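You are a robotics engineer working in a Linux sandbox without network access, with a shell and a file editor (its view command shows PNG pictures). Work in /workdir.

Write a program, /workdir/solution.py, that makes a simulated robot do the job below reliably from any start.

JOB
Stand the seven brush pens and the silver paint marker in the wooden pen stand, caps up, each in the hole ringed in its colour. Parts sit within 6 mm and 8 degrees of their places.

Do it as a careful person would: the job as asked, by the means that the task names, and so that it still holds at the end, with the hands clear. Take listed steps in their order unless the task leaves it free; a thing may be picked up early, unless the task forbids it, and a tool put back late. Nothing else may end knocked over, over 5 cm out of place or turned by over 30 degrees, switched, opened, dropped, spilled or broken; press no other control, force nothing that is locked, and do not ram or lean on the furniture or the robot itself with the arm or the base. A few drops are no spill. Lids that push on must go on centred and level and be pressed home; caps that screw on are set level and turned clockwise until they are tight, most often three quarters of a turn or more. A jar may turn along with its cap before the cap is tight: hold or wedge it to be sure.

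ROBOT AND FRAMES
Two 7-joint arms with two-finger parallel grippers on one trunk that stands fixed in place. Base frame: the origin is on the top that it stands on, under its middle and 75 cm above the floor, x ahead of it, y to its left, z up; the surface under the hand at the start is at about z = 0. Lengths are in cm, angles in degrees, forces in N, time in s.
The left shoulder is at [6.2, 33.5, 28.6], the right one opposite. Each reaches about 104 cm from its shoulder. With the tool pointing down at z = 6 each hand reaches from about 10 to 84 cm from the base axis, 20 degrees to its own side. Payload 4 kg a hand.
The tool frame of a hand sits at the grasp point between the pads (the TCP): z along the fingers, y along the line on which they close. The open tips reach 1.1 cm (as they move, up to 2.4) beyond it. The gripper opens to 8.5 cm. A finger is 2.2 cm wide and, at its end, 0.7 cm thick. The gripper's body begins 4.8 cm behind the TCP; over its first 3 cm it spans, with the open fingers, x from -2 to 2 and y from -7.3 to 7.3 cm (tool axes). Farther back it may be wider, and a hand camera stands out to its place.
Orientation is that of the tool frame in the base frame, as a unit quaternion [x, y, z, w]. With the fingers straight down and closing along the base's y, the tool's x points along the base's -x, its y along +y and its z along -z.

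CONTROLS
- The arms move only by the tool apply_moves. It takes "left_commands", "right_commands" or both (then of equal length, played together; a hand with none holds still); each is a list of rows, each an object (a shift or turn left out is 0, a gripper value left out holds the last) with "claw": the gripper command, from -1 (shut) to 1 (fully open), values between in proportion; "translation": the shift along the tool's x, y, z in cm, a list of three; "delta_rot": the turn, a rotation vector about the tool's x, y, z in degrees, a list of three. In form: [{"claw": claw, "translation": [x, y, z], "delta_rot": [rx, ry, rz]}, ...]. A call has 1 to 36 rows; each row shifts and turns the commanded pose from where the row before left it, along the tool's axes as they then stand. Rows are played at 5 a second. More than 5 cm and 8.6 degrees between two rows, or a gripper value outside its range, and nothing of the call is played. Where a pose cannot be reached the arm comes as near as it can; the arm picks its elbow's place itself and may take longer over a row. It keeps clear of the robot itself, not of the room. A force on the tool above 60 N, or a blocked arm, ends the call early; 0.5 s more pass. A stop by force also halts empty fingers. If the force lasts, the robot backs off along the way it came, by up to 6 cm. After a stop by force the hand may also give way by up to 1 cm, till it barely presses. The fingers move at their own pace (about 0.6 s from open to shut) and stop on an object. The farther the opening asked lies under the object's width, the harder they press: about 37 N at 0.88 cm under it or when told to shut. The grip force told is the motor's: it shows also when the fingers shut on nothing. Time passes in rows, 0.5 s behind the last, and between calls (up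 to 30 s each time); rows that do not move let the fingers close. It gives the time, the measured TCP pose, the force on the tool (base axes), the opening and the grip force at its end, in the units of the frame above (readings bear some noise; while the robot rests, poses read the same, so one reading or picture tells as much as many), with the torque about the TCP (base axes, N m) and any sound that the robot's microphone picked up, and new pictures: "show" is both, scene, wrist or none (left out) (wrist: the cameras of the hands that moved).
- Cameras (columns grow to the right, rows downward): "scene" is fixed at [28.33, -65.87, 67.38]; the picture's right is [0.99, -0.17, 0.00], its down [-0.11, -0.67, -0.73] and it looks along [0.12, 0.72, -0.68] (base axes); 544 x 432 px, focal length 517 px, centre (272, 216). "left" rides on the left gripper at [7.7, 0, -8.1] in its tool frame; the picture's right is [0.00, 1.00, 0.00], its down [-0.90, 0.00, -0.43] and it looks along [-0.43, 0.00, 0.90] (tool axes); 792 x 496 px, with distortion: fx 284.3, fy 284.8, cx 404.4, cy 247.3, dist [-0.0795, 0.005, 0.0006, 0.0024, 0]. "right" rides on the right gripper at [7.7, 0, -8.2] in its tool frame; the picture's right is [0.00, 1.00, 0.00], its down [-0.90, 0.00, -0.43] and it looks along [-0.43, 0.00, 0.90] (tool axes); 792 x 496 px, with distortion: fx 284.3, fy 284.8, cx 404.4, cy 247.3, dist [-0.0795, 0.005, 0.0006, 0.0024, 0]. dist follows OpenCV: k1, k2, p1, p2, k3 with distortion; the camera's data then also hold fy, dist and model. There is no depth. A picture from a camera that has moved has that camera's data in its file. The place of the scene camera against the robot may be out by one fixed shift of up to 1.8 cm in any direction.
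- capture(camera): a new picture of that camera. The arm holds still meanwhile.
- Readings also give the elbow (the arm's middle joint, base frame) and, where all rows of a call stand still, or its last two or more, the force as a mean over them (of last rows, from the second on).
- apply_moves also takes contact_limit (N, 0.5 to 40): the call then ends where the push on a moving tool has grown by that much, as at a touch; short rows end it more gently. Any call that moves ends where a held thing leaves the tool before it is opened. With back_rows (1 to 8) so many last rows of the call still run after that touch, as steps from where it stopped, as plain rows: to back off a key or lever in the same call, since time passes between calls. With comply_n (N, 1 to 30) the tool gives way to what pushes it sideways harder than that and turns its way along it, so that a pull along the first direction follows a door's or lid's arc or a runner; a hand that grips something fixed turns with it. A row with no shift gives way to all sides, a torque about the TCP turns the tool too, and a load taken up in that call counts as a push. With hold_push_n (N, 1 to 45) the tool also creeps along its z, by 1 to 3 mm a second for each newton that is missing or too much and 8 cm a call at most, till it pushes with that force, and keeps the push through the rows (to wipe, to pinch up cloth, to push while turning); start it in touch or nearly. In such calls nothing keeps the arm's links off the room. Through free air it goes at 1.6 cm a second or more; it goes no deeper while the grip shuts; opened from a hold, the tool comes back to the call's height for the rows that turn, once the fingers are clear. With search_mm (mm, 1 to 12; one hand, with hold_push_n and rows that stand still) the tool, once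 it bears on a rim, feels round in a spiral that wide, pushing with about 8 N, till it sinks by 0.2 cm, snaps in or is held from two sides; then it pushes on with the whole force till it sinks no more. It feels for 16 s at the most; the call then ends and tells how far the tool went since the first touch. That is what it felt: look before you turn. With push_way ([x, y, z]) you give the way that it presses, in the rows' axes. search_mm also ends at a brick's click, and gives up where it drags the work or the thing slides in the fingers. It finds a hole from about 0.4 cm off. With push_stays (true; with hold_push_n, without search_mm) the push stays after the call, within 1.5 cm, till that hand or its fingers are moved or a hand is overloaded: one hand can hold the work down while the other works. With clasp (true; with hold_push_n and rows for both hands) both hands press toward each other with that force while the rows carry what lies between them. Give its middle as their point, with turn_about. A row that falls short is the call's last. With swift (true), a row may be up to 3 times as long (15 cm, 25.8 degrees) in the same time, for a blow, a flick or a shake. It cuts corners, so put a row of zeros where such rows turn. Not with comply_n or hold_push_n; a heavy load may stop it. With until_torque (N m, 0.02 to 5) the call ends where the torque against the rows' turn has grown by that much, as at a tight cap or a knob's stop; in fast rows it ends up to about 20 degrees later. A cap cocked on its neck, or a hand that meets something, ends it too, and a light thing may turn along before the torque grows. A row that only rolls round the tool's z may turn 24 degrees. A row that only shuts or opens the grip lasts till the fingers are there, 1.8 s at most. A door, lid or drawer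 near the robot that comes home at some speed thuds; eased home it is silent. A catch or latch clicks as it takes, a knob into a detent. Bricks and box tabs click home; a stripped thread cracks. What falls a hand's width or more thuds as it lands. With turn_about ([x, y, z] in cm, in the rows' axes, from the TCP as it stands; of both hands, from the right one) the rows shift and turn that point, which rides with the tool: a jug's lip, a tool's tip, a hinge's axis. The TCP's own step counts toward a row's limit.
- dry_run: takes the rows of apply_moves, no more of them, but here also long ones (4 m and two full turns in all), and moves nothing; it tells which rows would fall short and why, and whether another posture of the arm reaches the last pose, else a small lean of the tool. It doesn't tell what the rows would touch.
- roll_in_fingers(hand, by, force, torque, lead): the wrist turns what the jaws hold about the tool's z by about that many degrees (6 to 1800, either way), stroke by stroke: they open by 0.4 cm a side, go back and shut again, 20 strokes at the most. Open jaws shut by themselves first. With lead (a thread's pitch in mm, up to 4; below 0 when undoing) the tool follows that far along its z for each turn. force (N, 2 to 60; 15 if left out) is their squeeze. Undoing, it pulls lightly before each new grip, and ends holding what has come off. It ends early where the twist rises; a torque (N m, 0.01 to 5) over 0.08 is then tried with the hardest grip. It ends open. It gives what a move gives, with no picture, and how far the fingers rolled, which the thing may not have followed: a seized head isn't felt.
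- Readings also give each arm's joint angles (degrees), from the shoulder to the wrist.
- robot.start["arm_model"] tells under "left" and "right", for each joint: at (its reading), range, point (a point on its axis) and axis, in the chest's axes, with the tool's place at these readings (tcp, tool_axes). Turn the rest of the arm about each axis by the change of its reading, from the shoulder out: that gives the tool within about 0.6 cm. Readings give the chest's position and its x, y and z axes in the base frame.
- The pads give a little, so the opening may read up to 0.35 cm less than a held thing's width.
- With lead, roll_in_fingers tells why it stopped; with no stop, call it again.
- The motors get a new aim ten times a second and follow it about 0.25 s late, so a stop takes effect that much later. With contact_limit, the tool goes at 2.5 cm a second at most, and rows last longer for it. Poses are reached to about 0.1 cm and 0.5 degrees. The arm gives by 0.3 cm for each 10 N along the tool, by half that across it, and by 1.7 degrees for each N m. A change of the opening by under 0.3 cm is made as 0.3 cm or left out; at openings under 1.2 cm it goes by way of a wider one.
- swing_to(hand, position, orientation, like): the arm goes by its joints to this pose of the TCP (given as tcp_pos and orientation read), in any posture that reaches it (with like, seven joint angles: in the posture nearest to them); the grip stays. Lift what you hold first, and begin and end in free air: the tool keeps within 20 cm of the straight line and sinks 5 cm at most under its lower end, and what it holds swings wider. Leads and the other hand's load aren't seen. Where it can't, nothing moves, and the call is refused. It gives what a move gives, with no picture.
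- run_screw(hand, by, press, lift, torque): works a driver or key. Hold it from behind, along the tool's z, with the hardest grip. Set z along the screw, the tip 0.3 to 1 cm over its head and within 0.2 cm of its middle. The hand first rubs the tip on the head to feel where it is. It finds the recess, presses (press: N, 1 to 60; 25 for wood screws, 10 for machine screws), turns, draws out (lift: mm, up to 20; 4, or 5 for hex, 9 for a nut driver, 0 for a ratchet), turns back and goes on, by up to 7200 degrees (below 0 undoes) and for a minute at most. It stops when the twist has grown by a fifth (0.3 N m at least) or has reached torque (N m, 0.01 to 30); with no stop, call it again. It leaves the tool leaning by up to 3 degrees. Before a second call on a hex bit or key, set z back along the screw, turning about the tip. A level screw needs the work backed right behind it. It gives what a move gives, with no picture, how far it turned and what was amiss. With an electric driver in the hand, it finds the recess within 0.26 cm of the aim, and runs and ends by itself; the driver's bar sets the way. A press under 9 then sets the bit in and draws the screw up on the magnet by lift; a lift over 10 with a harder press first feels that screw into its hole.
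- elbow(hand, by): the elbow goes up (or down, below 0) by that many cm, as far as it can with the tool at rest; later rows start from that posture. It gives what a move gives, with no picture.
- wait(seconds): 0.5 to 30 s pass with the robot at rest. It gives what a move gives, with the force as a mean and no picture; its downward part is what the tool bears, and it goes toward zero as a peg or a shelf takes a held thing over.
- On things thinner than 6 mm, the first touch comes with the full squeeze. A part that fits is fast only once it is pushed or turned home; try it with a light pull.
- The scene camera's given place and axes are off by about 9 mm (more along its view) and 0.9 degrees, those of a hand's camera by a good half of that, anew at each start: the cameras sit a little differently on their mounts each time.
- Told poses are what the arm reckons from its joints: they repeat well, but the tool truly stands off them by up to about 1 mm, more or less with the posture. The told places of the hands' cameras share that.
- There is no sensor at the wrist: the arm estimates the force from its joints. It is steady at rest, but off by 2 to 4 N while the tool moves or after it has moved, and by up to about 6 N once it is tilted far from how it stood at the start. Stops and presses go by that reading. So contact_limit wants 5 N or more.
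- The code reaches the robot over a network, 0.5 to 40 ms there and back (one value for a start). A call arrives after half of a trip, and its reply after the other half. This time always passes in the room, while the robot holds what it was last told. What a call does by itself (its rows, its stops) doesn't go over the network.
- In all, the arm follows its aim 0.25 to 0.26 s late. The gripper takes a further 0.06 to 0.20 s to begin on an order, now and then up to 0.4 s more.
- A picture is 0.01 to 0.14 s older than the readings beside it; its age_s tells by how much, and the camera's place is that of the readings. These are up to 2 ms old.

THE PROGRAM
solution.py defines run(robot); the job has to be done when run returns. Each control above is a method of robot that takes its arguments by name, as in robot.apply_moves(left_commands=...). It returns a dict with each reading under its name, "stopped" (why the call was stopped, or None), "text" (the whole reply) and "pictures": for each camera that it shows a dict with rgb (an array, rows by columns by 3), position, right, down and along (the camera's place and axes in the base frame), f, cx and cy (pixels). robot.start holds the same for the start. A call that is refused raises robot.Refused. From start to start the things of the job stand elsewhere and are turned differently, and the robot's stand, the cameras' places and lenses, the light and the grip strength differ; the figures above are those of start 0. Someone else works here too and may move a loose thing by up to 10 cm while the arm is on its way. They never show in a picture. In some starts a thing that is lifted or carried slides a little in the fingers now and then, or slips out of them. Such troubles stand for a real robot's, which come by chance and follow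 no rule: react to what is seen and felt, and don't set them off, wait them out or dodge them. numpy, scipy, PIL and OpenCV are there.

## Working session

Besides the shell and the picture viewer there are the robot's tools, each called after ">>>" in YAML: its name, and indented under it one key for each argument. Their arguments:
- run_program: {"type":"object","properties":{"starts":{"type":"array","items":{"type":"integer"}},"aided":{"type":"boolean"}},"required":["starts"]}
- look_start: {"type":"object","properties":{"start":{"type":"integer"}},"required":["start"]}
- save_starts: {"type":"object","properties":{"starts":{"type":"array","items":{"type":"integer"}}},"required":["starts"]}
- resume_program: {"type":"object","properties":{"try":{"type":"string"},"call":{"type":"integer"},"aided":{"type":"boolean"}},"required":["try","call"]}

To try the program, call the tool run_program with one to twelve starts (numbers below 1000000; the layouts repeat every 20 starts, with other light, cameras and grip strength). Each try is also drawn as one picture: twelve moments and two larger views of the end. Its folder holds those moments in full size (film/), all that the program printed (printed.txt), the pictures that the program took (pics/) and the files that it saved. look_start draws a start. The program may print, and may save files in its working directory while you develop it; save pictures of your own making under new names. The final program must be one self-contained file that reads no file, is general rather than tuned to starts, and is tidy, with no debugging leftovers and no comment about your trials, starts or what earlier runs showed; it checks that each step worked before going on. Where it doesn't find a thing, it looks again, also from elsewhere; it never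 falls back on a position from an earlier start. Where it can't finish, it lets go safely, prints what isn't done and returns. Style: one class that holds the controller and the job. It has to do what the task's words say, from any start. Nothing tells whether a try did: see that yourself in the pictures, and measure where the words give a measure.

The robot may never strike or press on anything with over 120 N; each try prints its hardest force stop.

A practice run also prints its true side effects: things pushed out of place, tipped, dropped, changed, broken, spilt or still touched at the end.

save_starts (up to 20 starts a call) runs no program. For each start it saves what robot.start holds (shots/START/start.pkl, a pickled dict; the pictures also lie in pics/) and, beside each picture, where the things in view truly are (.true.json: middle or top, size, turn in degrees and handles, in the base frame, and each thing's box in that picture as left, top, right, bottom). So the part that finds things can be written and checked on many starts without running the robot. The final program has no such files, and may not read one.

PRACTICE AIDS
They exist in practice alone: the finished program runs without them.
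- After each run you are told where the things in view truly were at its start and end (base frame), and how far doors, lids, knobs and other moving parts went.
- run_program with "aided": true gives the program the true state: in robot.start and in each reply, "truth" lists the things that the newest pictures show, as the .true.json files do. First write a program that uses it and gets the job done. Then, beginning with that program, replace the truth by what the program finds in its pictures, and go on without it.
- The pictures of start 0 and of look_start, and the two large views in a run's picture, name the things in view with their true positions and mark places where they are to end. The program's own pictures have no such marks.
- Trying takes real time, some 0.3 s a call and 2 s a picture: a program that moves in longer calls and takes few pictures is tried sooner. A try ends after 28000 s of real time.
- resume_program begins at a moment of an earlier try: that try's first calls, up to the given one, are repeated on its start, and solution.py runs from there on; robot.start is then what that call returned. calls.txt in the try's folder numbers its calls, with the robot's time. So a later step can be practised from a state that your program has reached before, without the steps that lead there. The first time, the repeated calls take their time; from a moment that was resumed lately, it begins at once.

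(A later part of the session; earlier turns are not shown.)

>>> run_program:
  starts: [143260,287431,319573,456804,502186,638929,714355,860197,925618,37042,190723,573348]

```text
start 143260: the program ran to its end; ended at 423 s after 204 calls; force stops 0; side effects: none; picture: runs/023_start143260/film.png
truly, at the start (base frame, cm): sky blue brush pen middle [30.8, 17.5, 0.6], turned -127.0 degrees; paint marker middle [29.6, 8.2, 0.6], turned -112.0 degrees; red brush pen middle [25.8, 5.6, 0.6], turned -99.0 degrees; orange brush pen middle [37.6, -4.6, 0.6], turned 161.0 degrees; lime brush pen middle [34.9, -2.3, 0.6], turned 175.0 degrees; yellow brush pen middle [26.9, -17.2, 0.6], turned -73.0 degrees; navy brush pen middle [28.8, -20.1, 0.6], turned -66.0 degrees; pink brush pen middle [33.4, -28.7, 0.6], turned -62.0 degrees; orange pen cap middle [36.0, -9.5, 0.7], turned 161.0 degrees; navy pen cap middle [33.5, -17.9, 0.7], turned -66.0 degrees; yellow pen cap middle [31.8, -15.7, 0.7], turned -73.0 degrees; dish of blue paint middle [55.0, -18.0, 1.5], turned -90.0 degrees; pink pen cap middle [37.9, -26.3, 0.7], turned -62.0 degrees; lime pen cap middle [34.6, -7.4, 0.6], turned 175.0 degrees; pen pot middle [50.0, 22.0, 4.9], turned -90.0 degrees; sky blue pen cap middle [35.0, 14.5, 0.6], turned -127.0 degrees
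truly, at the end (base frame, cm): sky blue brush pen middle [45.3, 10.1, 7.1], turned -103.0 degrees; paint marker middle [45.0, 6.1, 6.9], turned -59.0 degrees; red brush pen middle [44.9, 2.0, 7.1], turned -119.0 degrees; orange brush pen middle [45.2, -2.0, 7.1], turned -73.0 degrees; lime brush pen middle [44.9, -5.8, 7.1], turned -120.0 degrees; yellow brush pen middle [45.0, -10.0, 7.1], turned -74.0 degrees; navy brush pen middle [44.9, -14.0, 7.1], turned -89.0 degrees; pink brush pen middle [45.2, -17.9, 7.1], turned -89.0 degrees; red pen cap middle [44.7, 1.8, 12.3], turned -119.0 degrees; orange pen cap middle [45.3, -1.9, 12.3], turned -73.0 degrees; paint marker cap middle [45.0, 6.1, 12.6], turned -59.0 degrees; lime pen cap middle [44.9, -5.5, 12.3], turned -120.0 degrees; sky blue pen cap middle [45.5, 10.4, 12.2], turned -103.0 degrees; yellow pen cap middle [45.0, -10.0, 12.3], turned -74.0 degrees; navy pen cap middle [44.9, -14.0, 12.3], turned -89.0 degrees; pink pen cap middle [45.4, -17.8, 12.3], turned -89.0 degrees
truly, parts that move: dial turns from 0 (shut) to 355 (open) degrees: 0 at the start, 0 to 0 on the way, 0 at the end
All eight pens stand in their holes.

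start 287431: the program ran to its end; ended at 478 s after 210 calls; force stops 0; side effects: none; picture: runs/023_start287431/film.png
truly, at the start (base frame, cm): sky blue brush pen middle [36.2, 32.6, 0.6], turned -122.0 degrees; paint marker middle [34.6, 23.2, 0.6], turned -112.0 degrees; red brush pen middle [30.8, 20.6, 0.6], turned -99.0 degrees; orange brush pen middle [42.5, 7.9, 0.6], turned 171.0 degrees; lime brush pen middle [39.9, 12.7, 0.6], turned 175.0 degrees; yellow brush pen middle [31.9, -2.2, 0.6], turned -73.0 degrees; navy brush pen middle [33.8, -5.1, 0.6], turned -66.0 degrees; pink brush pen middle [33.1, -13.3, 0.6], turned -55.0 degrees; navy pen cap middle [38.5, -2.9, 0.7], turned -66.0 degrees; yellow pen cap middle [36.8, -0.7, 0.7], turned -73.0 degrees; orange pen cap middle [41.7, 2.8, 0.7], turned 171.0 degrees; pink pen cap middle [37.3, -10.3, 0.7], turned -55.0 degrees; lime pen cap middle [39.6, 7.6, 0.6], turned 175.0 degrees; drawing marker middle [30.4, 7.8, 0.6], turned -79.0 degrees; cartoon sheet middle [32.0, 10.0, 0.0], its own corners [[25.3, 18.1, 0.0], [25.4, 1.4, 0.0], [38.8, 1.9, 0.0], [38.5, 18.6, 0.0]], 100% lying open; dial middle [49.0, 50.0, 4.8], turned to 0.0 degrees (shut 0.0, open 355.0)
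truly, at the end (base frame, cm): sky blue brush pen middle [50.0, 25.0, 7.1], turned -77.0 degrees; paint marker middle [50.0, 21.0, 6.9], turned -75.0 degrees; red brush pen middle [50.0, 17.1, 7.1], turned -120.0 degrees; orange brush pen middle [50.0, 13.0, 7.1], turned -90.0 degrees; lime brush pen middle [50.0, 9.3, 7.1], turned -88.0 degrees; yellow brush pen middle [50.0, 4.9, 7.1], turned -58.0 degrees; navy brush pen middle [50.0, 1.0, 7.1], turned -59.0 degrees; pink brush pen middle [50.0, -3.0, 7.1], turned -59.0 degrees; yellow pen cap middle [50.0, 4.9, 12.3], turned -58.0 degrees; lime pen cap middle [49.9, 9.6, 12.3], turned -88.0 degrees; navy pen cap middle [49.9, 1.1, 12.3], turned -59.0 degrees; orange pen cap middle [50.0, 13.1, 12.3], turned -90.0 degrees; pink pen cap middle [50.0, -3.0, 12.3], turned -59.0 degrees; red pen cap middle [49.9, 17.0, 12.3], turned -120.0 degrees; paint marker cap middle [50.0, 21.1, 12.6], turned -75.0 degrees; sky blue pen cap middle [49.9, 25.1, 12.3], turned -77.0 degrees
truly, parts that move: dial turns from 0 (shut) to 355 (open) degrees: 0 at the start, 0 to 0 on the way, 0 at the end
All eight pens stand in their holes.

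start 319573: the program ran to its end; ended at 484 s after 221 calls; force stops 0; side effects: none; picture: runs/023_start319573/film.png
truly, at the start (base frame, cm): sky blue brush pen middle [37.0, 28.1, 0.6], turned -89.0 degrees; paint marker middle [29.6, 18.2, 0.6], turned -112.0 degrees; red brush pen middle [22.8, 16.5, 0.6], turned -100.0 degrees; orange brush pen middle [37.1, 4.5, 0.6], turned 164.0 degrees; lime brush pen middle [34.9, 7.7, 0.6], turned 175.0 degrees; yellow brush pen middle [26.9, -7.2, 0.6], turned -73.0 degrees; navy brush pen middle [28.8, -10.1, 0.6], turned -66.0 degrees; pink brush pen middle [25.4, -13.4, 0.6], turned -75.0 degrees; dish of blue paint middle [55.0, -8.0, 1.5], turned -90.0 degrees; desk lamp plug middle [66.3, 47.0, 13.0], turned -90.0 degrees; navy pen cap middle [33.5, -7.9, 0.7], turned -66.0 degrees; orange pen cap middle [35.8, -0.4, 0.7], turned 164.0 degrees; yellow pen cap middle [31.8, -5.7, 0.7], turned -73.0 degrees; dish of yellow paint middle [54.0, -20.5, 1.5], turned -90.0 degrees; pink pen cap middle [30.4, -12.1, 0.7], turned -75.0 degrees; lime pen cap middle [34.6, 2.6, 0.6], turned 175.0 degrees
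truly, at the end (base frame, cm): sky blue brush pen middle [45.0, 20.0, 7.1], turned -60.0 degrees; paint marker middle [45.0, 16.0, 6.9], turned -92.0 degrees; red brush pen middle [45.0, 12.0, 7.1], turned -90.0 degrees; orange brush pen middle [45.2, 7.7, 7.1], turned -103.0 degrees; lime brush pen middle [44.7, 4.1, 7.1], turned -105.0 degrees; yellow brush pen middle [44.7, 0.0, 7.1], turned -59.0 degrees; navy brush pen middle [45.0, -4.0, 7.1], turned -74.0 degrees; pink brush pen middle [45.1, -8.3, 7.1], turned -73.0 degrees; yellow pen cap middle [44.3, 0.0, 12.2], turned -59.0 degrees; lime pen cap middle [44.5, 4.2, 12.3], turned -105.0 degrees; navy pen cap middle [44.9, -4.0, 12.3], turned -74.0 degrees; orange pen cap middle [45.5, 7.3, 12.2], turned -103.0 degrees; pink pen cap middle [45.2, -8.5, 12.3], turned -73.0 degrees; red pen cap middle [44.9, 11.9, 12.3], turned -90.0 degrees; paint marker cap middle [45.0, 16.1, 12.6], turned -92.0 degrees; sky blue pen cap middle [45.0, 20.1, 12.3], turned -60.0 degrees
truly, parts that move: dial turns from 0 (shut) to 355 (open) degrees: 0 at the start, 0 to 0 on the way, 0 at the end
Trouble: the sky blue pen is out of reach.
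All eight pens stand in their holes.

start 456804: the program ran to its end; ended at 490 s after 221 calls; force stops 0; side effects: none; picture: runs/023_start456804/film.png
truly, at the start (base frame, cm): sky blue brush pen middle [28.8, 6.1, 0.6], turned -115.0 degrees; paint marker middle [31.4, 10.8, 0.6], turned -132.0 degrees; red brush pen middle [25.8, 0.6, 0.6], turned -99.0 degrees; orange brush pen middle [37.1, -10.5, 0.6], turned 164.0 degrees; lime brush pen middle [34.9, -7.3, 0.6], turned 175.0 degrees; yellow brush pen middle [38.2, -32.6, 0.6], turned -83.0 degrees; navy brush pen middle [28.8, -25.1, 0.6], turned -66.0 degrees; pink brush pen middle [28.5, -27.6, 0.6], turned -66.0 degrees; pen pot middle [50.0, 17.0, 4.9], turned -90.0 degrees; yellow pen cap middle [43.3, -31.9, 0.7], turned -83.0 degrees; paint marker cap middle [35.6, 7.1, 0.6], turned -132.0 degrees; dish of yellow paint middle [54.0, -35.5, 1.5], turned -90.0 degrees; sky blue pen cap middle [33.5, 4.0, 0.6], turned -115.0 degrees; dish of blue paint middle [55.0, -23.0, 1.5], turned -90.0 degrees; dial middle [44.0, 30.0, 4.8], turned to 0.0 degrees (shut 0.0, open 355.0); pink pen cap middle [33.2, -25.5, 0.7], turned -66.0 degrees
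truly, at the end (base frame, cm): sky blue brush pen middle [45.0, 5.0, 7.1], turned -103.0 degrees; paint marker middle [45.0, 0.9, 6.9], turned -119.0 degrees; red brush pen middle [45.2, -3.0, 7.1], turned -73.0 degrees; orange brush pen middle [45.0, -7.1, 7.1], turned -74.0 degrees; lime brush pen middle [45.2, -10.8, 7.1], turned -89.0 degrees; yellow brush pen middle [44.9, -15.2, 7.1], turned -119.0 degrees; navy brush pen middle [45.0, -19.0, 7.1], turned -104.0 degrees; pink brush pen middle [45.0, -22.9, 7.1], turned -44.0 degrees; orange pen cap middle [44.9, -7.0, 12.3], turned -74.0 degrees; red pen cap middle [45.4, -3.2, 12.3], turned -73.0 degrees; paint marker cap middle [45.0, 1.0, 12.6], turned -119.0 degrees; lime pen cap middle [45.3, -10.4, 12.2], turned -89.0 degrees; sky blue pen cap middle [45.1, 5.0, 12.3], turned -103.0 degrees; yellow pen cap middle [44.8, -15.3, 12.3], turned -119.0 degrees; navy pen cap middle [44.9, -18.9, 12.3], turned -104.0 degrees; pink pen cap middle [45.0, -23.0, 12.3], turned -44.0 degrees
truly, parts that move: dial turns from 0 (shut) to 355 (open) degrees: 0 at the start, 0 to 0 on the way, 0 at the end
Trouble: the pink pen isn't where it was.
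All eight pens stand in their holes.

start 502186: the program ran to its end; ended at 485 s after 212 calls; force stops 0; side effects: none; picture: runs/023_start502186/film.png
truly, at the start (base frame, cm): sky blue brush pen middle [28.8, 6.1, 0.6], turned -115.0 degrees; paint marker middle [29.6, 3.2, 0.6], turned -112.0 degrees; red brush pen middle [25.8, 0.6, 0.6], turned -99.0 degrees; orange brush pen middle [37.1, -10.5, 0.6], turned 164.0 degrees; lime brush pen middle [34.9, -7.3, 0.6], turned 175.0 degrees; yellow brush pen middle [26.9, -22.2, 0.6], turned -73.0 degrees; navy brush pen middle [35.4, -31.1, 0.6], turned -43.0 degrees; pink brush pen middle [23.5, -28.9, 0.6], turned -89.0 degrees; lid middle [57.0, -62.0, 21.0], turned -90.0 degrees; rinsing glass middle [52.0, -49.0, 4.6], turned -90.0 degrees; pen pot middle [50.0, 17.0, 4.9], turned -90.0 degrees; dish of yellow paint middle [54.0, -35.5, 1.5], turned -90.0 degrees; art brush middle [41.5, -51.0, 0.5], turned 82.0 degrees; water bottle middle [57.0, -62.0, 10.7], turned -90.0 degrees; sky blue pen cap middle [33.5, 4.0, 0.6], turned -115.0 degrees; paint marker cap middle [34.9, 1.1, 0.6], turned -112.0 degrees
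truly, at the end (base frame, cm): sky blue brush pen middle [45.0, 4.9, 7.1], turned -104.0 degrees; paint marker middle [45.0, 1.0, 6.9], turned -150.0 degrees; red brush pen middle [45.0, -2.9, 7.1], turned -119.0 degrees; orange brush pen middle [44.9, -7.0, 7.1], turned -75.0 degrees; lime brush pen middle [45.0, -10.8, 7.1], turned -89.0 degrees; yellow brush pen middle [44.9, -15.0, 7.1], turned -88.0 degrees; navy brush pen middle [45.0, -19.0, 7.1], turned -105.0 degrees; pink brush pen middle [44.8, -23.2, 7.1], turned -102.0 degrees; red pen cap middle [44.9, -3.0, 12.3], turned -119.0 degrees; orange pen cap middle [44.8, -7.0, 12.3], turned -75.0 degrees; paint marker cap middle [45.0, 1.0, 12.6], turned -150.0 degrees; lime pen cap middle [45.0, -10.5, 12.3], turned -89.0 degrees; sky blue pen cap middle [45.0, 5.0, 12.3], turned -104.0 degrees; yellow pen cap middle [44.9, -14.9, 12.3], turned -88.0 degrees; navy pen cap middle [45.0, -18.9, 12.3], turned -105.0 degrees; pink pen cap middle [44.6, -23.3, 12.3], turned -102.0 degrees
truly, parts that move: dial turns from 0 (shut) to 355 (open) degrees: 0 at the start, 0 to 0 on the way, 0 at the end
All eight pens stand in their holes.

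start 638929: the program ran to its end; ended at 450 s after 207 calls; force stops 0; side effects: none; picture: runs/023_start638929/film.png
truly, at the start (base frame, cm): sky blue brush pen middle [33.0, 17.7, 0.6], turned -104.0 degrees; paint marker middle [29.6, 8.2, 0.6], turned -112.0 degrees; red brush pen middle [25.7, 5.5, 0.6], turned -100.0 degrees; orange brush pen middle [37.1, -5.5, 0.6], turned 164.0 degrees; lime brush pen middle [34.9, -2.3, 0.6], turned 175.0 degrees; yellow brush pen middle [26.9, -17.2, 0.6], turned -73.0 degrees; navy brush pen middle [28.8, -20.1, 0.6], turned -66.0 degrees; pink brush pen middle [29.2, -28.7, 0.6], turned -52.0 degrees; desk lamp plug middle [66.3, 37.0, 13.0], turned -90.0 degrees; pen pot middle [50.0, 22.0, 4.9], turned -90.0 degrees; dial middle [44.0, 35.0, 4.8], turned to 0.0 degrees (shut 0.0, open 355.0); kitchen timer middle [44.0, 35.0, 1.7], turned -80.0 degrees; sky blue pen cap middle [38.0, 16.5, 0.6], turned -104.0 degrees; dish of yellow paint middle [54.0, -30.5, 1.5], turned -90.0 degrees; dish of blue paint middle [55.0, -18.0, 1.5], turned -90.0 degrees; desk lamp cord middle [60.9, 45.5, 1.8]
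truly, at the end (base frame, cm): sky blue brush pen middle [45.0, 10.0, 7.1], turned -105.0 degrees; paint marker middle [44.9, 6.0, 6.9], turned -105.0 degrees; red brush pen middle [45.0, 2.3, 7.1], turned -119.0 degrees; orange brush pen middle [44.9, -2.0, 7.1], turned -74.0 degrees; lime brush pen middle [45.0, -5.8, 7.1], turned -120.0 degrees; yellow brush pen middle [45.0, -10.0, 7.1], turned -74.0 degrees; navy brush pen middle [45.0, -13.9, 7.1], turned -90.0 degrees; pink brush pen middle [44.8, -17.9, 7.1], turned -89.0 degrees; red pen cap middle [45.0, 2.5, 12.3], turned -119.0 degrees; orange pen cap middle [44.9, -2.0, 12.3], turned -74.0 degrees; paint marker cap middle [44.9, 6.1, 12.6], turned -105.0 degrees; lime pen cap middle [44.9, -5.7, 12.3], turned -120.0 degrees; sky blue pen cap middle [45.1, 10.2, 12.3], turned -105.0 degrees; yellow pen cap middle [45.0, -10.0, 12.3], turned -74.0 degrees; navy pen cap middle [44.9, -13.9, 12.3], turned -90.0 degrees; pink pen cap middle [44.6, -17.8, 12.3], turned -89.0 degrees
truly, parts that move: dial turns from 0 (shut) to 355 (open) degrees: 0 at the start, 0 to 0 on the way, 0 at the end
All eight pens stand in their holes.

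start 714355: the program ran to its end; ended at 439 s after 221 calls; force stops 0; side effects: none; picture: runs/023_start714355/film.png
truly, at the start (base frame, cm): sky blue brush pen middle [28.9, 21.1, 0.6], turned -115.0 degrees; paint marker middle [31.8, 26.2, 0.6], turned -140.0 degrees; red brush pen middle [25.8, 15.6, 0.6], turned -99.0 degrees; orange brush pen middle [37.1, 4.5, 0.6], turned 164.0 degrees; lime brush pen middle [34.9, 7.7, 0.6], turned 175.0 degrees; yellow brush pen middle [26.9, -7.2, 0.6], turned -73.0 degrees; navy brush pen middle [38.0, -20.6, 0.6], turned -85.0 degrees; pink brush pen middle [23.9, -14.2, 0.6], turned -55.0 degrees; pen pot middle [50.0, 32.0, 4.9], turned -90.0 degrees; dish of blue paint middle [55.0, -8.0, 1.5], turned -90.0 degrees; navy pen cap middle [43.1, -20.1, 0.7], turned -85.0 degrees; paint marker cap middle [35.4, 21.9, 0.6], turned -140.0 degrees; sky blue pen cap middle [33.6, 19.0, 0.6], turned -115.0 degrees; dish of yellow paint middle [54.0, -20.5, 1.5], turned -90.0 degrees; orange pen cap middle [35.8, -0.4, 0.7], turned 164.0 degrees; yellow pen cap middle [31.8, -5.7, 0.7], turned -73.0 degrees
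truly, at the end (base frame, cm): sky blue brush pen middle [45.0, 20.0, 7.1], turned -74.0 degrees; paint marker middle [45.0, 16.0, 6.9], turned -90.0 degrees; red brush pen middle [44.9, 11.9, 7.1], turned -59.0 degrees; orange brush pen middle [44.9, 7.8, 7.1], turned -106.0 degrees; lime brush pen middle [45.1, 4.0, 7.1], turned -104.0 degrees; yellow brush pen middle [45.0, 0.2, 7.1], turned -59.0 degrees; navy brush pen middle [44.9, -4.0, 7.1], turned -119.0 degrees; pink brush pen middle [45.0, -7.9, 7.1], turned -74.0 degrees; yellow pen cap middle [44.9, 0.5, 12.3], turned -59.0 degrees; lime pen cap middle [45.1, 4.1, 12.3], turned -104.0 degrees; navy pen cap middle [44.9, -3.9, 12.3], turned -119.0 degrees; orange pen cap middle [44.6, 7.7, 12.3], turned -106.0 degrees; pink pen cap middle [45.0, -8.0, 12.3], turned -74.0 degrees; red pen cap middle [44.9, 11.8, 12.3], turned -59.0 degrees; paint marker cap middle [45.1, 16.0, 12.6], turned -90.0 degrees; sky blue pen cap middle [44.9, 20.1, 12.3], turned -74.0 degrees
truly, parts that move: dial turns from 0 (shut) to 355 (open) degrees: 0 at the start, 0 to 0 on the way, 0 at the end
All eight pens stand in their holes.

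start 860197: the program ran to its end; ended at 449 s after 209 calls; force stops 0; side effects: none; picture: runs/023_start860197/film.png
truly, at the start (base frame, cm): sky blue brush pen middle [33.7, 21.7, 0.6], turned -100.0 degrees; paint marker middle [29.6, 13.2, 0.6], turned -112.0 degrees; red brush pen middle [24.8, 11.2, 0.6], turned -102.0 degrees; orange brush pen middle [37.1, -0.5, 0.6], turned 164.0 degrees; lime brush pen middle [34.9, 2.7, 0.6], turned 175.0 degrees; yellow brush pen middle [26.9, -12.2, 0.6], turned -73.0 degrees; navy brush pen middle [30.3, -22.3, 0.6], turned -77.0 degrees; pink brush pen middle [28.5, -17.6, 0.6], turned -66.0 degrees; pen pot middle [50.0, 27.0, 4.9], turned -90.0 degrees; dish of blue paint middle [55.0, -13.0, 1.5], turned -90.0 degrees; orange pen cap middle [35.8, -5.4, 0.7], turned 164.0 degrees; pink pen cap middle [33.2, -15.5, 0.7], turned -66.0 degrees; navy pen cap middle [35.3, -21.2, 0.7], turned -77.0 degrees; yellow pen cap middle [31.8, -10.7, 0.7], turned -73.0 degrees; lime pen cap middle [34.6, -2.4, 0.6], turned 175.0 degrees; desk lamp plug middle [66.3, 42.0, 13.0], turned -90.0 degrees
truly, at the end (base frame, cm): sky blue brush pen middle [45.0, 15.3, 7.1], turned -89.0 degrees; paint marker middle [45.0, 11.0, 6.9], turned -90.0 degrees; red brush pen middle [44.9, 6.9, 7.1], turned -103.0 degrees; orange brush pen middle [45.0, 2.9, 7.1], turned -106.0 degrees; lime brush pen middle [45.0, -1.0, 7.1], turned -120.0 degrees; yellow brush pen middle [45.0, -4.9, 7.1], turned -74.0 degrees; navy brush pen middle [44.8, -8.9, 7.1], turned -75.0 degrees; pink brush pen middle [44.9, -13.2, 7.1], turned -89.0 degrees; yellow pen cap middle [45.0, -4.9, 12.3], turned -74.0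 degrees; navy pen cap middle [44.6, -8.9, 12.3], turned -75.0 degrees; lime pen cap middle [45.1, -0.9, 12.3], turned -120.0 degrees; orange pen cap middle [45.0, 3.0, 12.3], turned -106.0 degrees; pink pen cap middle [44.7, -13.4, 12.3], turned -89.0 degrees; red pen cap middle [44.9, 6.8, 12.3], turned -103.0 degrees; paint marker cap middle [45.0, 11.0, 12.6], turned -90.0 degrees; sky blue pen cap middle [45.0, 15.7, 12.2], turned -89.0 degrees
truly, parts that move: dial turns from 0 (shut) to 355 (open) degrees: 0 at the start, 0 to 0 on the way, 0 at the end
All eight pens stand in their holes.

start 925618: the program ran to its end; ended at 430 s after 207 calls; force stops 0; side effects: none; picture: runs/023_start925618/film.png
truly, at the start (base frame, cm): sky blue brush pen middle [34.8, 22.4, 0.6], turned -123.0 degrees; paint marker middle [34.6, 13.2, 0.6], turned -112.0 degrees; red brush pen middle [30.8, 10.6, 0.6], turned -99.0 degrees; orange brush pen middle [42.2, 0.7, 0.6], turned 170.0 degrees; lime brush pen middle [39.9, 2.7, 0.6], turned 175.0 degrees; yellow brush pen middle [33.6, -11.3, 0.6], turned -75.0 degrees; navy brush pen middle [41.0, -22.9, 0.6], turned -57.0 degrees; pink brush pen middle [33.5, -17.6, 0.6], turned -66.0 degrees; pen pot middle [55.0, 27.0, 4.9], turned -90.0 degrees; dial middle [49.0, 40.0, 4.8], turned to 0.0 degrees (shut 0.0, open 355.0); sky blue pen cap middle [39.2, 19.7, 0.6], turned -123.0 degrees; pink pen cap middle [38.2, -15.5, 0.7], turned -66.0 degrees; navy pen cap middle [45.3, -20.1, 0.7], turned -57.0 degrees; yellow pen cap middle [38.6, -9.9, 0.7], turned -75.0 degrees; kitchen timer middle [49.0, 40.0, 1.7], turned -80.0 degrees; orange pen cap middle [41.3, -4.4, 0.7], turned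 170.0 degrees
truly, at the end (base frame, cm): sky blue brush pen middle [50.0, 15.0, 7.1], turned -119.0 degrees; paint marker middle [50.0, 11.0, 6.9], turned -105.0 degrees; red brush pen middle [50.0, 6.9, 7.1], turned -119.0 degrees; orange brush pen middle [50.0, 3.0, 7.1], turned -89.0 degrees; lime brush pen middle [49.8, -0.8, 7.1], turned -119.0 degrees; yellow brush pen middle [50.0, -5.0, 7.1], turned -59.0 degrees; navy brush pen middle [50.0, -9.0, 7.1], turned -58.0 degrees; pink brush pen middle [49.9, -13.0, 7.1], turned -59.0 degrees; lime pen cap middle [49.7, -0.6, 12.3], turned -119.0 degrees; orange pen cap middle [49.9, 3.0, 12.3], turned -89.0 degrees; red pen cap middle [50.0, 6.8, 12.3], turned -119.0 degrees; yellow pen cap middle [49.9, -5.0, 12.3], turned -59.0 degrees; navy pen cap middle [49.9, -8.9, 12.3], turned -58.0 degrees; paint marker cap middle [50.0, 11.1, 12.6], turned -105.0 degrees; pink pen cap middle [49.9, -13.1, 12.3], turned -59.0 degrees; sky blue pen cap middle [50.1, 15.2, 12.3], turned -119.0 degrees
truly, parts that move: dial turns from 0 (shut) to 355 (open) degrees: 0 at the start, 0 to 0 on the way, 0 at the end
All eight pens stand in their holes.

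start 37042: the program ran to its end; ended at 439 s after 206 calls; force stops 0; side effects: none; picture: runs/023_start37042/film.png
truly, at the start (base frame, cm): sky blue brush pen middle [35.6, 20.6, 0.6], turned -112.0 degrees; paint marker middle [34.6, 13.2, 0.6], turned -112.0 degrees; red brush pen middle [30.8, 10.6, 0.6], turned -99.0 degrees; orange brush pen middle [42.1, -0.5, 0.6], turned 164.0 degrees; lime brush pen middle [39.9, 2.7, 0.6], turned 175.0 degrees; yellow brush pen middle [25.7, -10.2, 0.6], turned -94.0 degrees; navy brush pen middle [44.1, -24.4, 0.6], turned -59.0 degrees; pink brush pen middle [28.2, -18.1, 0.6], turned -92.0 degrees; sky blue pen cap middle [40.4, 18.8, 0.6], turned -112.0 degrees; paint marker cap middle [39.9, 11.1, 0.6], turned -112.0 degrees; red pen cap middle [35.9, 9.7, 0.6], turned -99.0 degrees; pen pot middle [55.0, 27.0, 4.9], turned -90.0 degrees; navy pen cap middle [48.5, -21.7, 0.7], turned -59.0 degrees; pink pen cap middle [33.4, -18.3, 0.7], turned -92.0 degrees; orange pen cap middle [40.8, -5.4, 0.7], turned 164.0 degrees; yellow pen cap middle [30.8, -10.5, 0.7], turned -94.0 degrees
truly, at the end (base frame, cm): sky blue brush pen middle [49.9, 15.2, 7.1], turned -120.0 degrees; paint marker middle [50.0, 11.0, 6.9], turned -120.0 degrees; red brush pen middle [49.9, 7.0, 7.1], turned -119.0 degrees; orange brush pen middle [50.1, 3.0, 7.1], turned -119.0 degrees; lime brush pen middle [50.0, -1.0, 7.1], turned -121.0 degrees; yellow brush pen middle [50.0, -5.0, 7.1], turned -59.0 degrees; navy brush pen middle [50.0, -8.9, 7.1], turned -57.0 degrees; pink brush pen middle [50.1, -13.0, 7.1], turned -59.0 degrees; yellow pen cap middle [50.0, -4.9, 12.3], turned -59.0 degrees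; lime pen cap middle [50.0, -0.9, 12.3], turned -121.0 degrees; navy pen cap middle [50.0, -8.9, 12.3], turned -57.0 degrees; orange pen cap middle [50.1, 3.1, 12.3], turned -119.0 degrees; pink pen cap middle [50.0, -13.0, 12.3], turned -59.0 degrees; red pen cap middle [49.9, 6.9, 12.3], turned -119.0 degrees; paint marker cap middle [50.0, 11.1, 12.6], turned -120.0 degrees; sky blue pen cap middle [49.9, 15.4, 12.3], turned -120.0 degrees
truly, parts that move: dial turns from 0 (shut) to 355 (open) degrees: 0 at the start, 0 to 0 on the way, 0 at the end
All eight pens stand in their holes.

start 190723: the program ran to its end; ended at 467 s after 218 calls; force stops 0; side effects: none; picture: runs/023_start190723/film.png
truly, at the start (base frame, cm): sky blue brush pen middle [29.7, 24.8, 0.6], turned -102.0 degrees; paint marker middle [29.6, 18.2, 0.6], turned -112.0 degrees; red brush pen middle [22.5, 15.9, 0.6], turned -94.0 degrees; orange brush pen middle [37.1, 4.5, 0.6], turned 164.0 degrees; lime brush pen middle [34.9, 7.7, 0.6], turned 175.0 degrees; yellow brush pen middle [26.9, -7.2, 0.6], turned -73.0 degrees; navy brush pen middle [37.7, -20.0, 0.6], turned -98.0 degrees; pink brush pen middle [27.8, -12.6, 0.6], turned -67.0 degrees; pen pot middle [50.0, 32.0, 4.9], turned -90.0 degrees; dial middle [44.0, 45.0, 4.8], turned to 0.0 degrees (shut 0.0, open 355.0); desk lamp plug middle [66.3, 47.0, 13.0], turned -90.0 degrees; orange pen cap middle [35.8, -0.4, 0.7], turned 164.0 degrees; yellow pen cap middle [31.8, -5.7, 0.7], turned -73.0 degrees; pink pen cap middle [32.5, -10.6, 0.7], turned -67.0 degrees; lime pen cap middle [34.6, 2.6, 0.6], turned 175.0 degrees; kitchen timer middle [44.0, 45.0, 1.7], turned -80.0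 degrees
truly, at the end (base frame, cm): sky blue brush pen middle [45.3, 19.9, 7.1], turned -75.0 degrees; paint marker middle [45.0, 16.0, 6.9], turned -91.0 degrees; red brush pen middle [45.0, 11.7, 7.1], turned -90.0 degrees; orange brush pen middle [45.0, 7.9, 7.1], turned -104.0 degrees; lime brush pen middle [44.8, 3.9, 7.1], turned -104.0 degrees; yellow brush pen middle [45.3, -0.1, 7.1], turned -60.0 degrees; navy brush pen middle [45.4, -3.9, 7.1], turned -127.0 degrees; pink brush pen middle [45.0, -7.9, 7.1], turned -76.0 degrees; lime pen cap middle [44.6, 3.9, 12.3], turned -104.0 degrees; yellow pen cap middle [45.4, -0.2, 12.3], turned -60.0 degrees; navy pen cap middle [45.8, -3.6, 12.2], turned -127.0 degrees; orange pen cap middle [45.0, 8.0, 12.3], turned -104.0 degrees; pink pen cap middle [45.0, -8.0, 12.3], turned -76.0 degrees; red pen cap middle [45.0, 11.4, 12.3], turned -90.0 degrees; paint marker cap middle [45.0, 16.0, 12.6], turned -91.0 degrees; sky blue pen cap middle [45.5, 19.9, 12.3], turned -75.0 degrees
truly, parts that move: dial turns from 0 (shut) to 355 (open) degrees: 0 at the start, 0 to 0 on the way, 0 at the end
All eight pens stand in their holes.

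start 573348: the program ran to its end; ended at 430 s after 205 calls; force stops 0; side effects: none; picture: runs/023_start573348/film.png
truly, at the start (base frame, cm): sky blue brush pen middle [34.7, 21.9, 0.6], turned -130.0 degrees; paint marker middle [34.6, 13.2, 0.6], turned -112.0 degrees; red brush pen middle [29.4, 9.9, 0.6], turned -92.0 degrees; orange brush pen middle [41.8, -0.1, 0.6], turned 168.0 degrees; lime brush pen middle [39.9, 2.7, 0.6], turned 175.0 degrees; yellow brush pen middle [31.9, -12.2, 0.6], turned -73.0 degrees; navy brush pen middle [33.8, -15.1, 0.6], turned -66.0 degrees; pink brush pen middle [38.8, -23.6, 0.6], turned -76.0 degrees; pen pot middle [55.0, 27.0, 4.9], turned -90.0 degrees; dial middle [49.0, 40.0, 4.8], turned to 0.0 degrees (shut 0.0, open 355.0); sky blue pen cap middle [38.7, 18.6, 0.6], turned -130.0 degrees; navy pen cap middle [38.5, -12.9, 0.7], turned -66.0 degrees; orange pen cap middle [40.9, -5.2, 0.7], turned 168.0 degrees; yellow pen cap middle [36.8, -10.7, 0.7], turned -73.0 degrees; paint marker cap middle [39.9, 11.1, 0.6], turned -112.0 degrees; lime pen cap middle [39.6, -2.4, 0.6], turned 175.0 degrees
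truly, at the end (base frame, cm): sky blue brush pen middle [50.1, 15.0, 7.1], turned -119.0 degrees; paint marker middle [50.0, 11.0, 6.9], turned -107.0 degrees; red brush pen middle [50.0, 7.0, 7.1], turned -120.0 degrees; orange brush pen middle [49.9, 3.0, 7.1], turned -91.0 degrees; lime brush pen middle [50.2, -0.9, 7.1], turned -120.0 degrees; yellow brush pen middle [50.0, -4.9, 7.1], turned -62.0 degrees; navy brush pen middle [50.0, -9.0, 7.1], turned -60.0 degrees; pink brush pen middle [49.9, -13.0, 7.1], turned -61.0 degrees; orange pen cap middle [49.8, 3.1, 12.3], turned -91.0 degrees; lime pen cap middle [50.5, -0.7, 12.3], turned -120.0 degrees; red pen cap middle [50.0, 6.9, 12.3], turned -120.0 degrees; yellow pen cap middle [50.0, -4.9, 12.3], turned -62.0 degrees; navy pen cap middle [49.9, -8.9, 12.3], turned -60.0 degrees; paint marker cap middle [50.0, 11.1, 12.6], turned -107.0 degrees; pink pen cap middle [49.9, -13.1, 12.3], turned -61.0 degrees; sky blue pen cap middle [50.1, 15.1, 12.3], turned -119.0 degrees
truly, parts that move: dial turns from 0 (shut) to 355 (open) degrees: 0 at the start, 0 to 0 on the way, 0 at the end
All eight pens stand in their holes.
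```

```bash
cd /workdir; cmp solution.py dev/core_final.py && cmp solution.py runs/023_start456804/solution.py && echo "solution.py is the file that was tried"; for d in runs/023_*; do echo "$d: $(tr '\n' ' ' < $d/printed.txt)"; done; echo; echo "force stops or lost loads in the call lists:"; grep -il "left the tool" runs/023_*/calls.txt runs/023_*/printed.txt; ls runs/023_start456804 runs/023_start456804/film
```

```text
solution.py is the file that was tried
runs/023_start143260: All eight pens stand in their holes. 
runs/023_start190723: All eight pens stand in their holes. 
runs/023_start287431: All eight pens stand in their holes. 
runs/023_start319573: Trouble: the sky blue pen is out of reach. All eight pens stand in their holes. 
runs/023_start37042: All eight pens stand in their holes. 
runs/023_start456804: Trouble: the pink pen isn't where it was. All eight pens stand in their holes. 
runs/023_start502186: All eight pens stand in their holes. 
runs/023_start573348: All eight pens stand in their holes. 
runs/023_start638929: All eight pens stand in their holes. 
runs/023_start714355: All eight pens stand in their holes. 
runs/023_start860197: All eight pens stand in their holes. 
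runs/023_start925618: All eight pens stand in their holes. 

force stops or lost loads in the call lists:
runs/023_start456804:
calls.txt
film
film.png
pics
printed.txt
solution.py

runs/023_start456804/film:
00_0s.png
01_29s.png
02_53s.png
03_73s.png
04_96s.png
05_130s.png
06_166s.png
07_208s.png
08_278s.png
09_328s.png
10_409s.png
11_490s.png
```

View /workdir/runs/023_start456804/film.png

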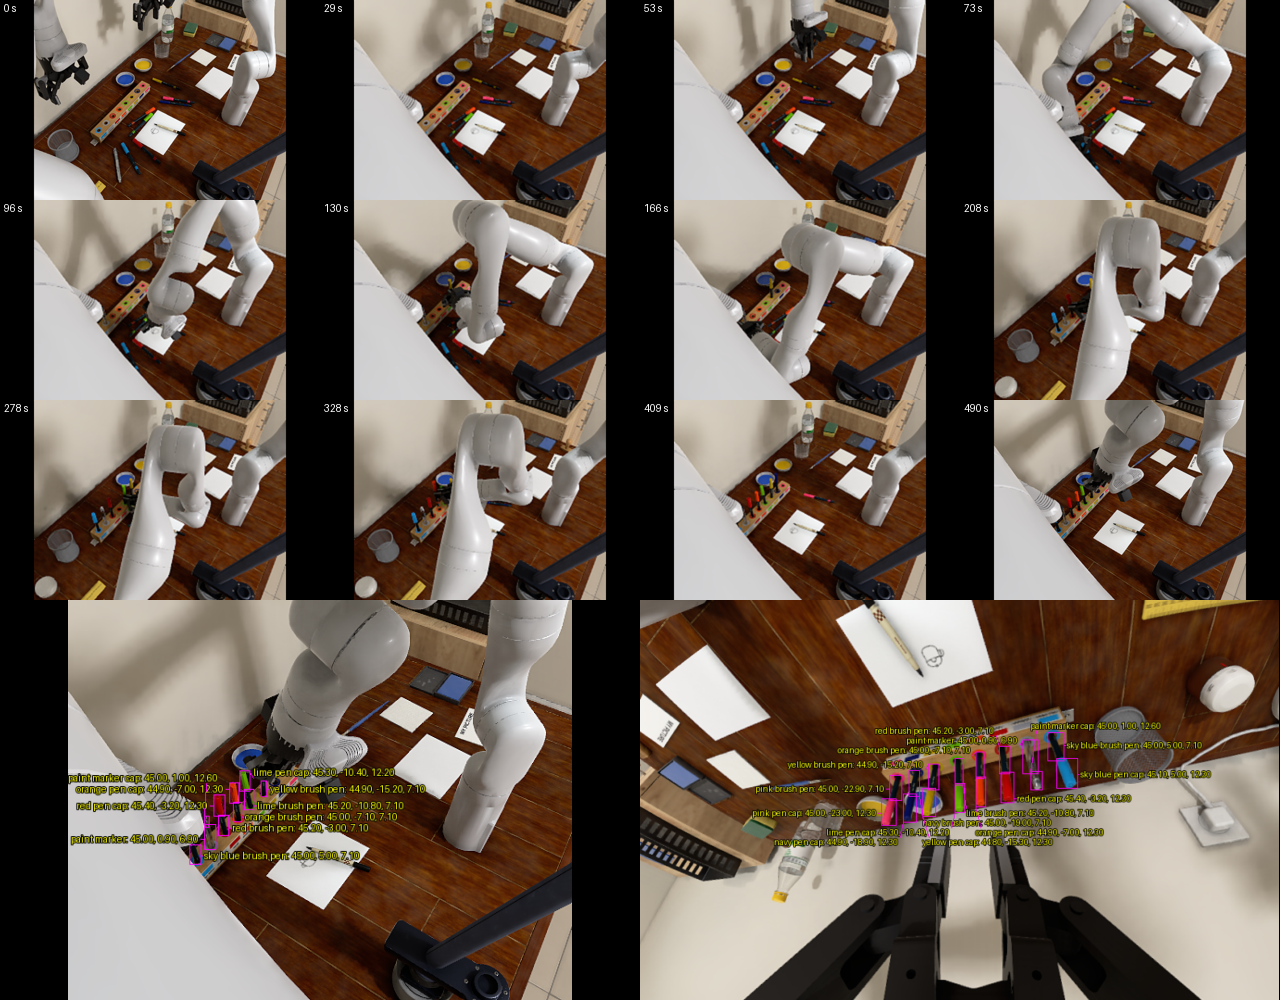

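```bash
cd /workdir && cmp solution.py dev/core_final.py && echo same && python -c "import ast;t=ast.parse(open('solution.py').read());print([n.name for n in t.body if isinstance(n,(ast.ClassDef,ast.FunctionDef))])" && grep -nE "open\(|truth|pickle|imwrite|np\.load|np\.save" solution.py; ls -d runs/023_*; for d in runs/023_*; do echo "== $d"; cat $d/printed.txt; done
```

```text
same
['PenStandJob', 'run']
runs/023_start143260
runs/023_start190723
runs/023_start287431
runs/023_start319573
runs/023_start37042
runs/023_start456804
runs/023_start502186
runs/023_start573348
runs/023_start638929
runs/023_start714355
runs/023_start860197
runs/023_start925618
== runs/023_start143260
All eight pens stand in their holes.
== runs/023_start190723
All eight pens stand in their holes.
== runs/023_start287431
All eight pens stand in their holes.
== runs/023_start319573
Trouble: the sky blue pen is out of reach.
All eight pens stand in their holes.
== runs/023_start37042
All eight pens stand in their holes.
== runs/023_start456804
Trouble: the pink pen isn't where it was.
All eight pens stand in their holes.
== runs/023_start502186
All eight pens stand in their holes.
== runs/023_start573348
All eight pens stand in their holes.
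== runs/023_start638929
All eight pens stand in their holes.
== runs/023_start714355
All eight pens stand in their holes.
== runs/023_start860197
All eight pens stand in their holes.
== runs/023_start925618
All eight pens stand in their holes.
```

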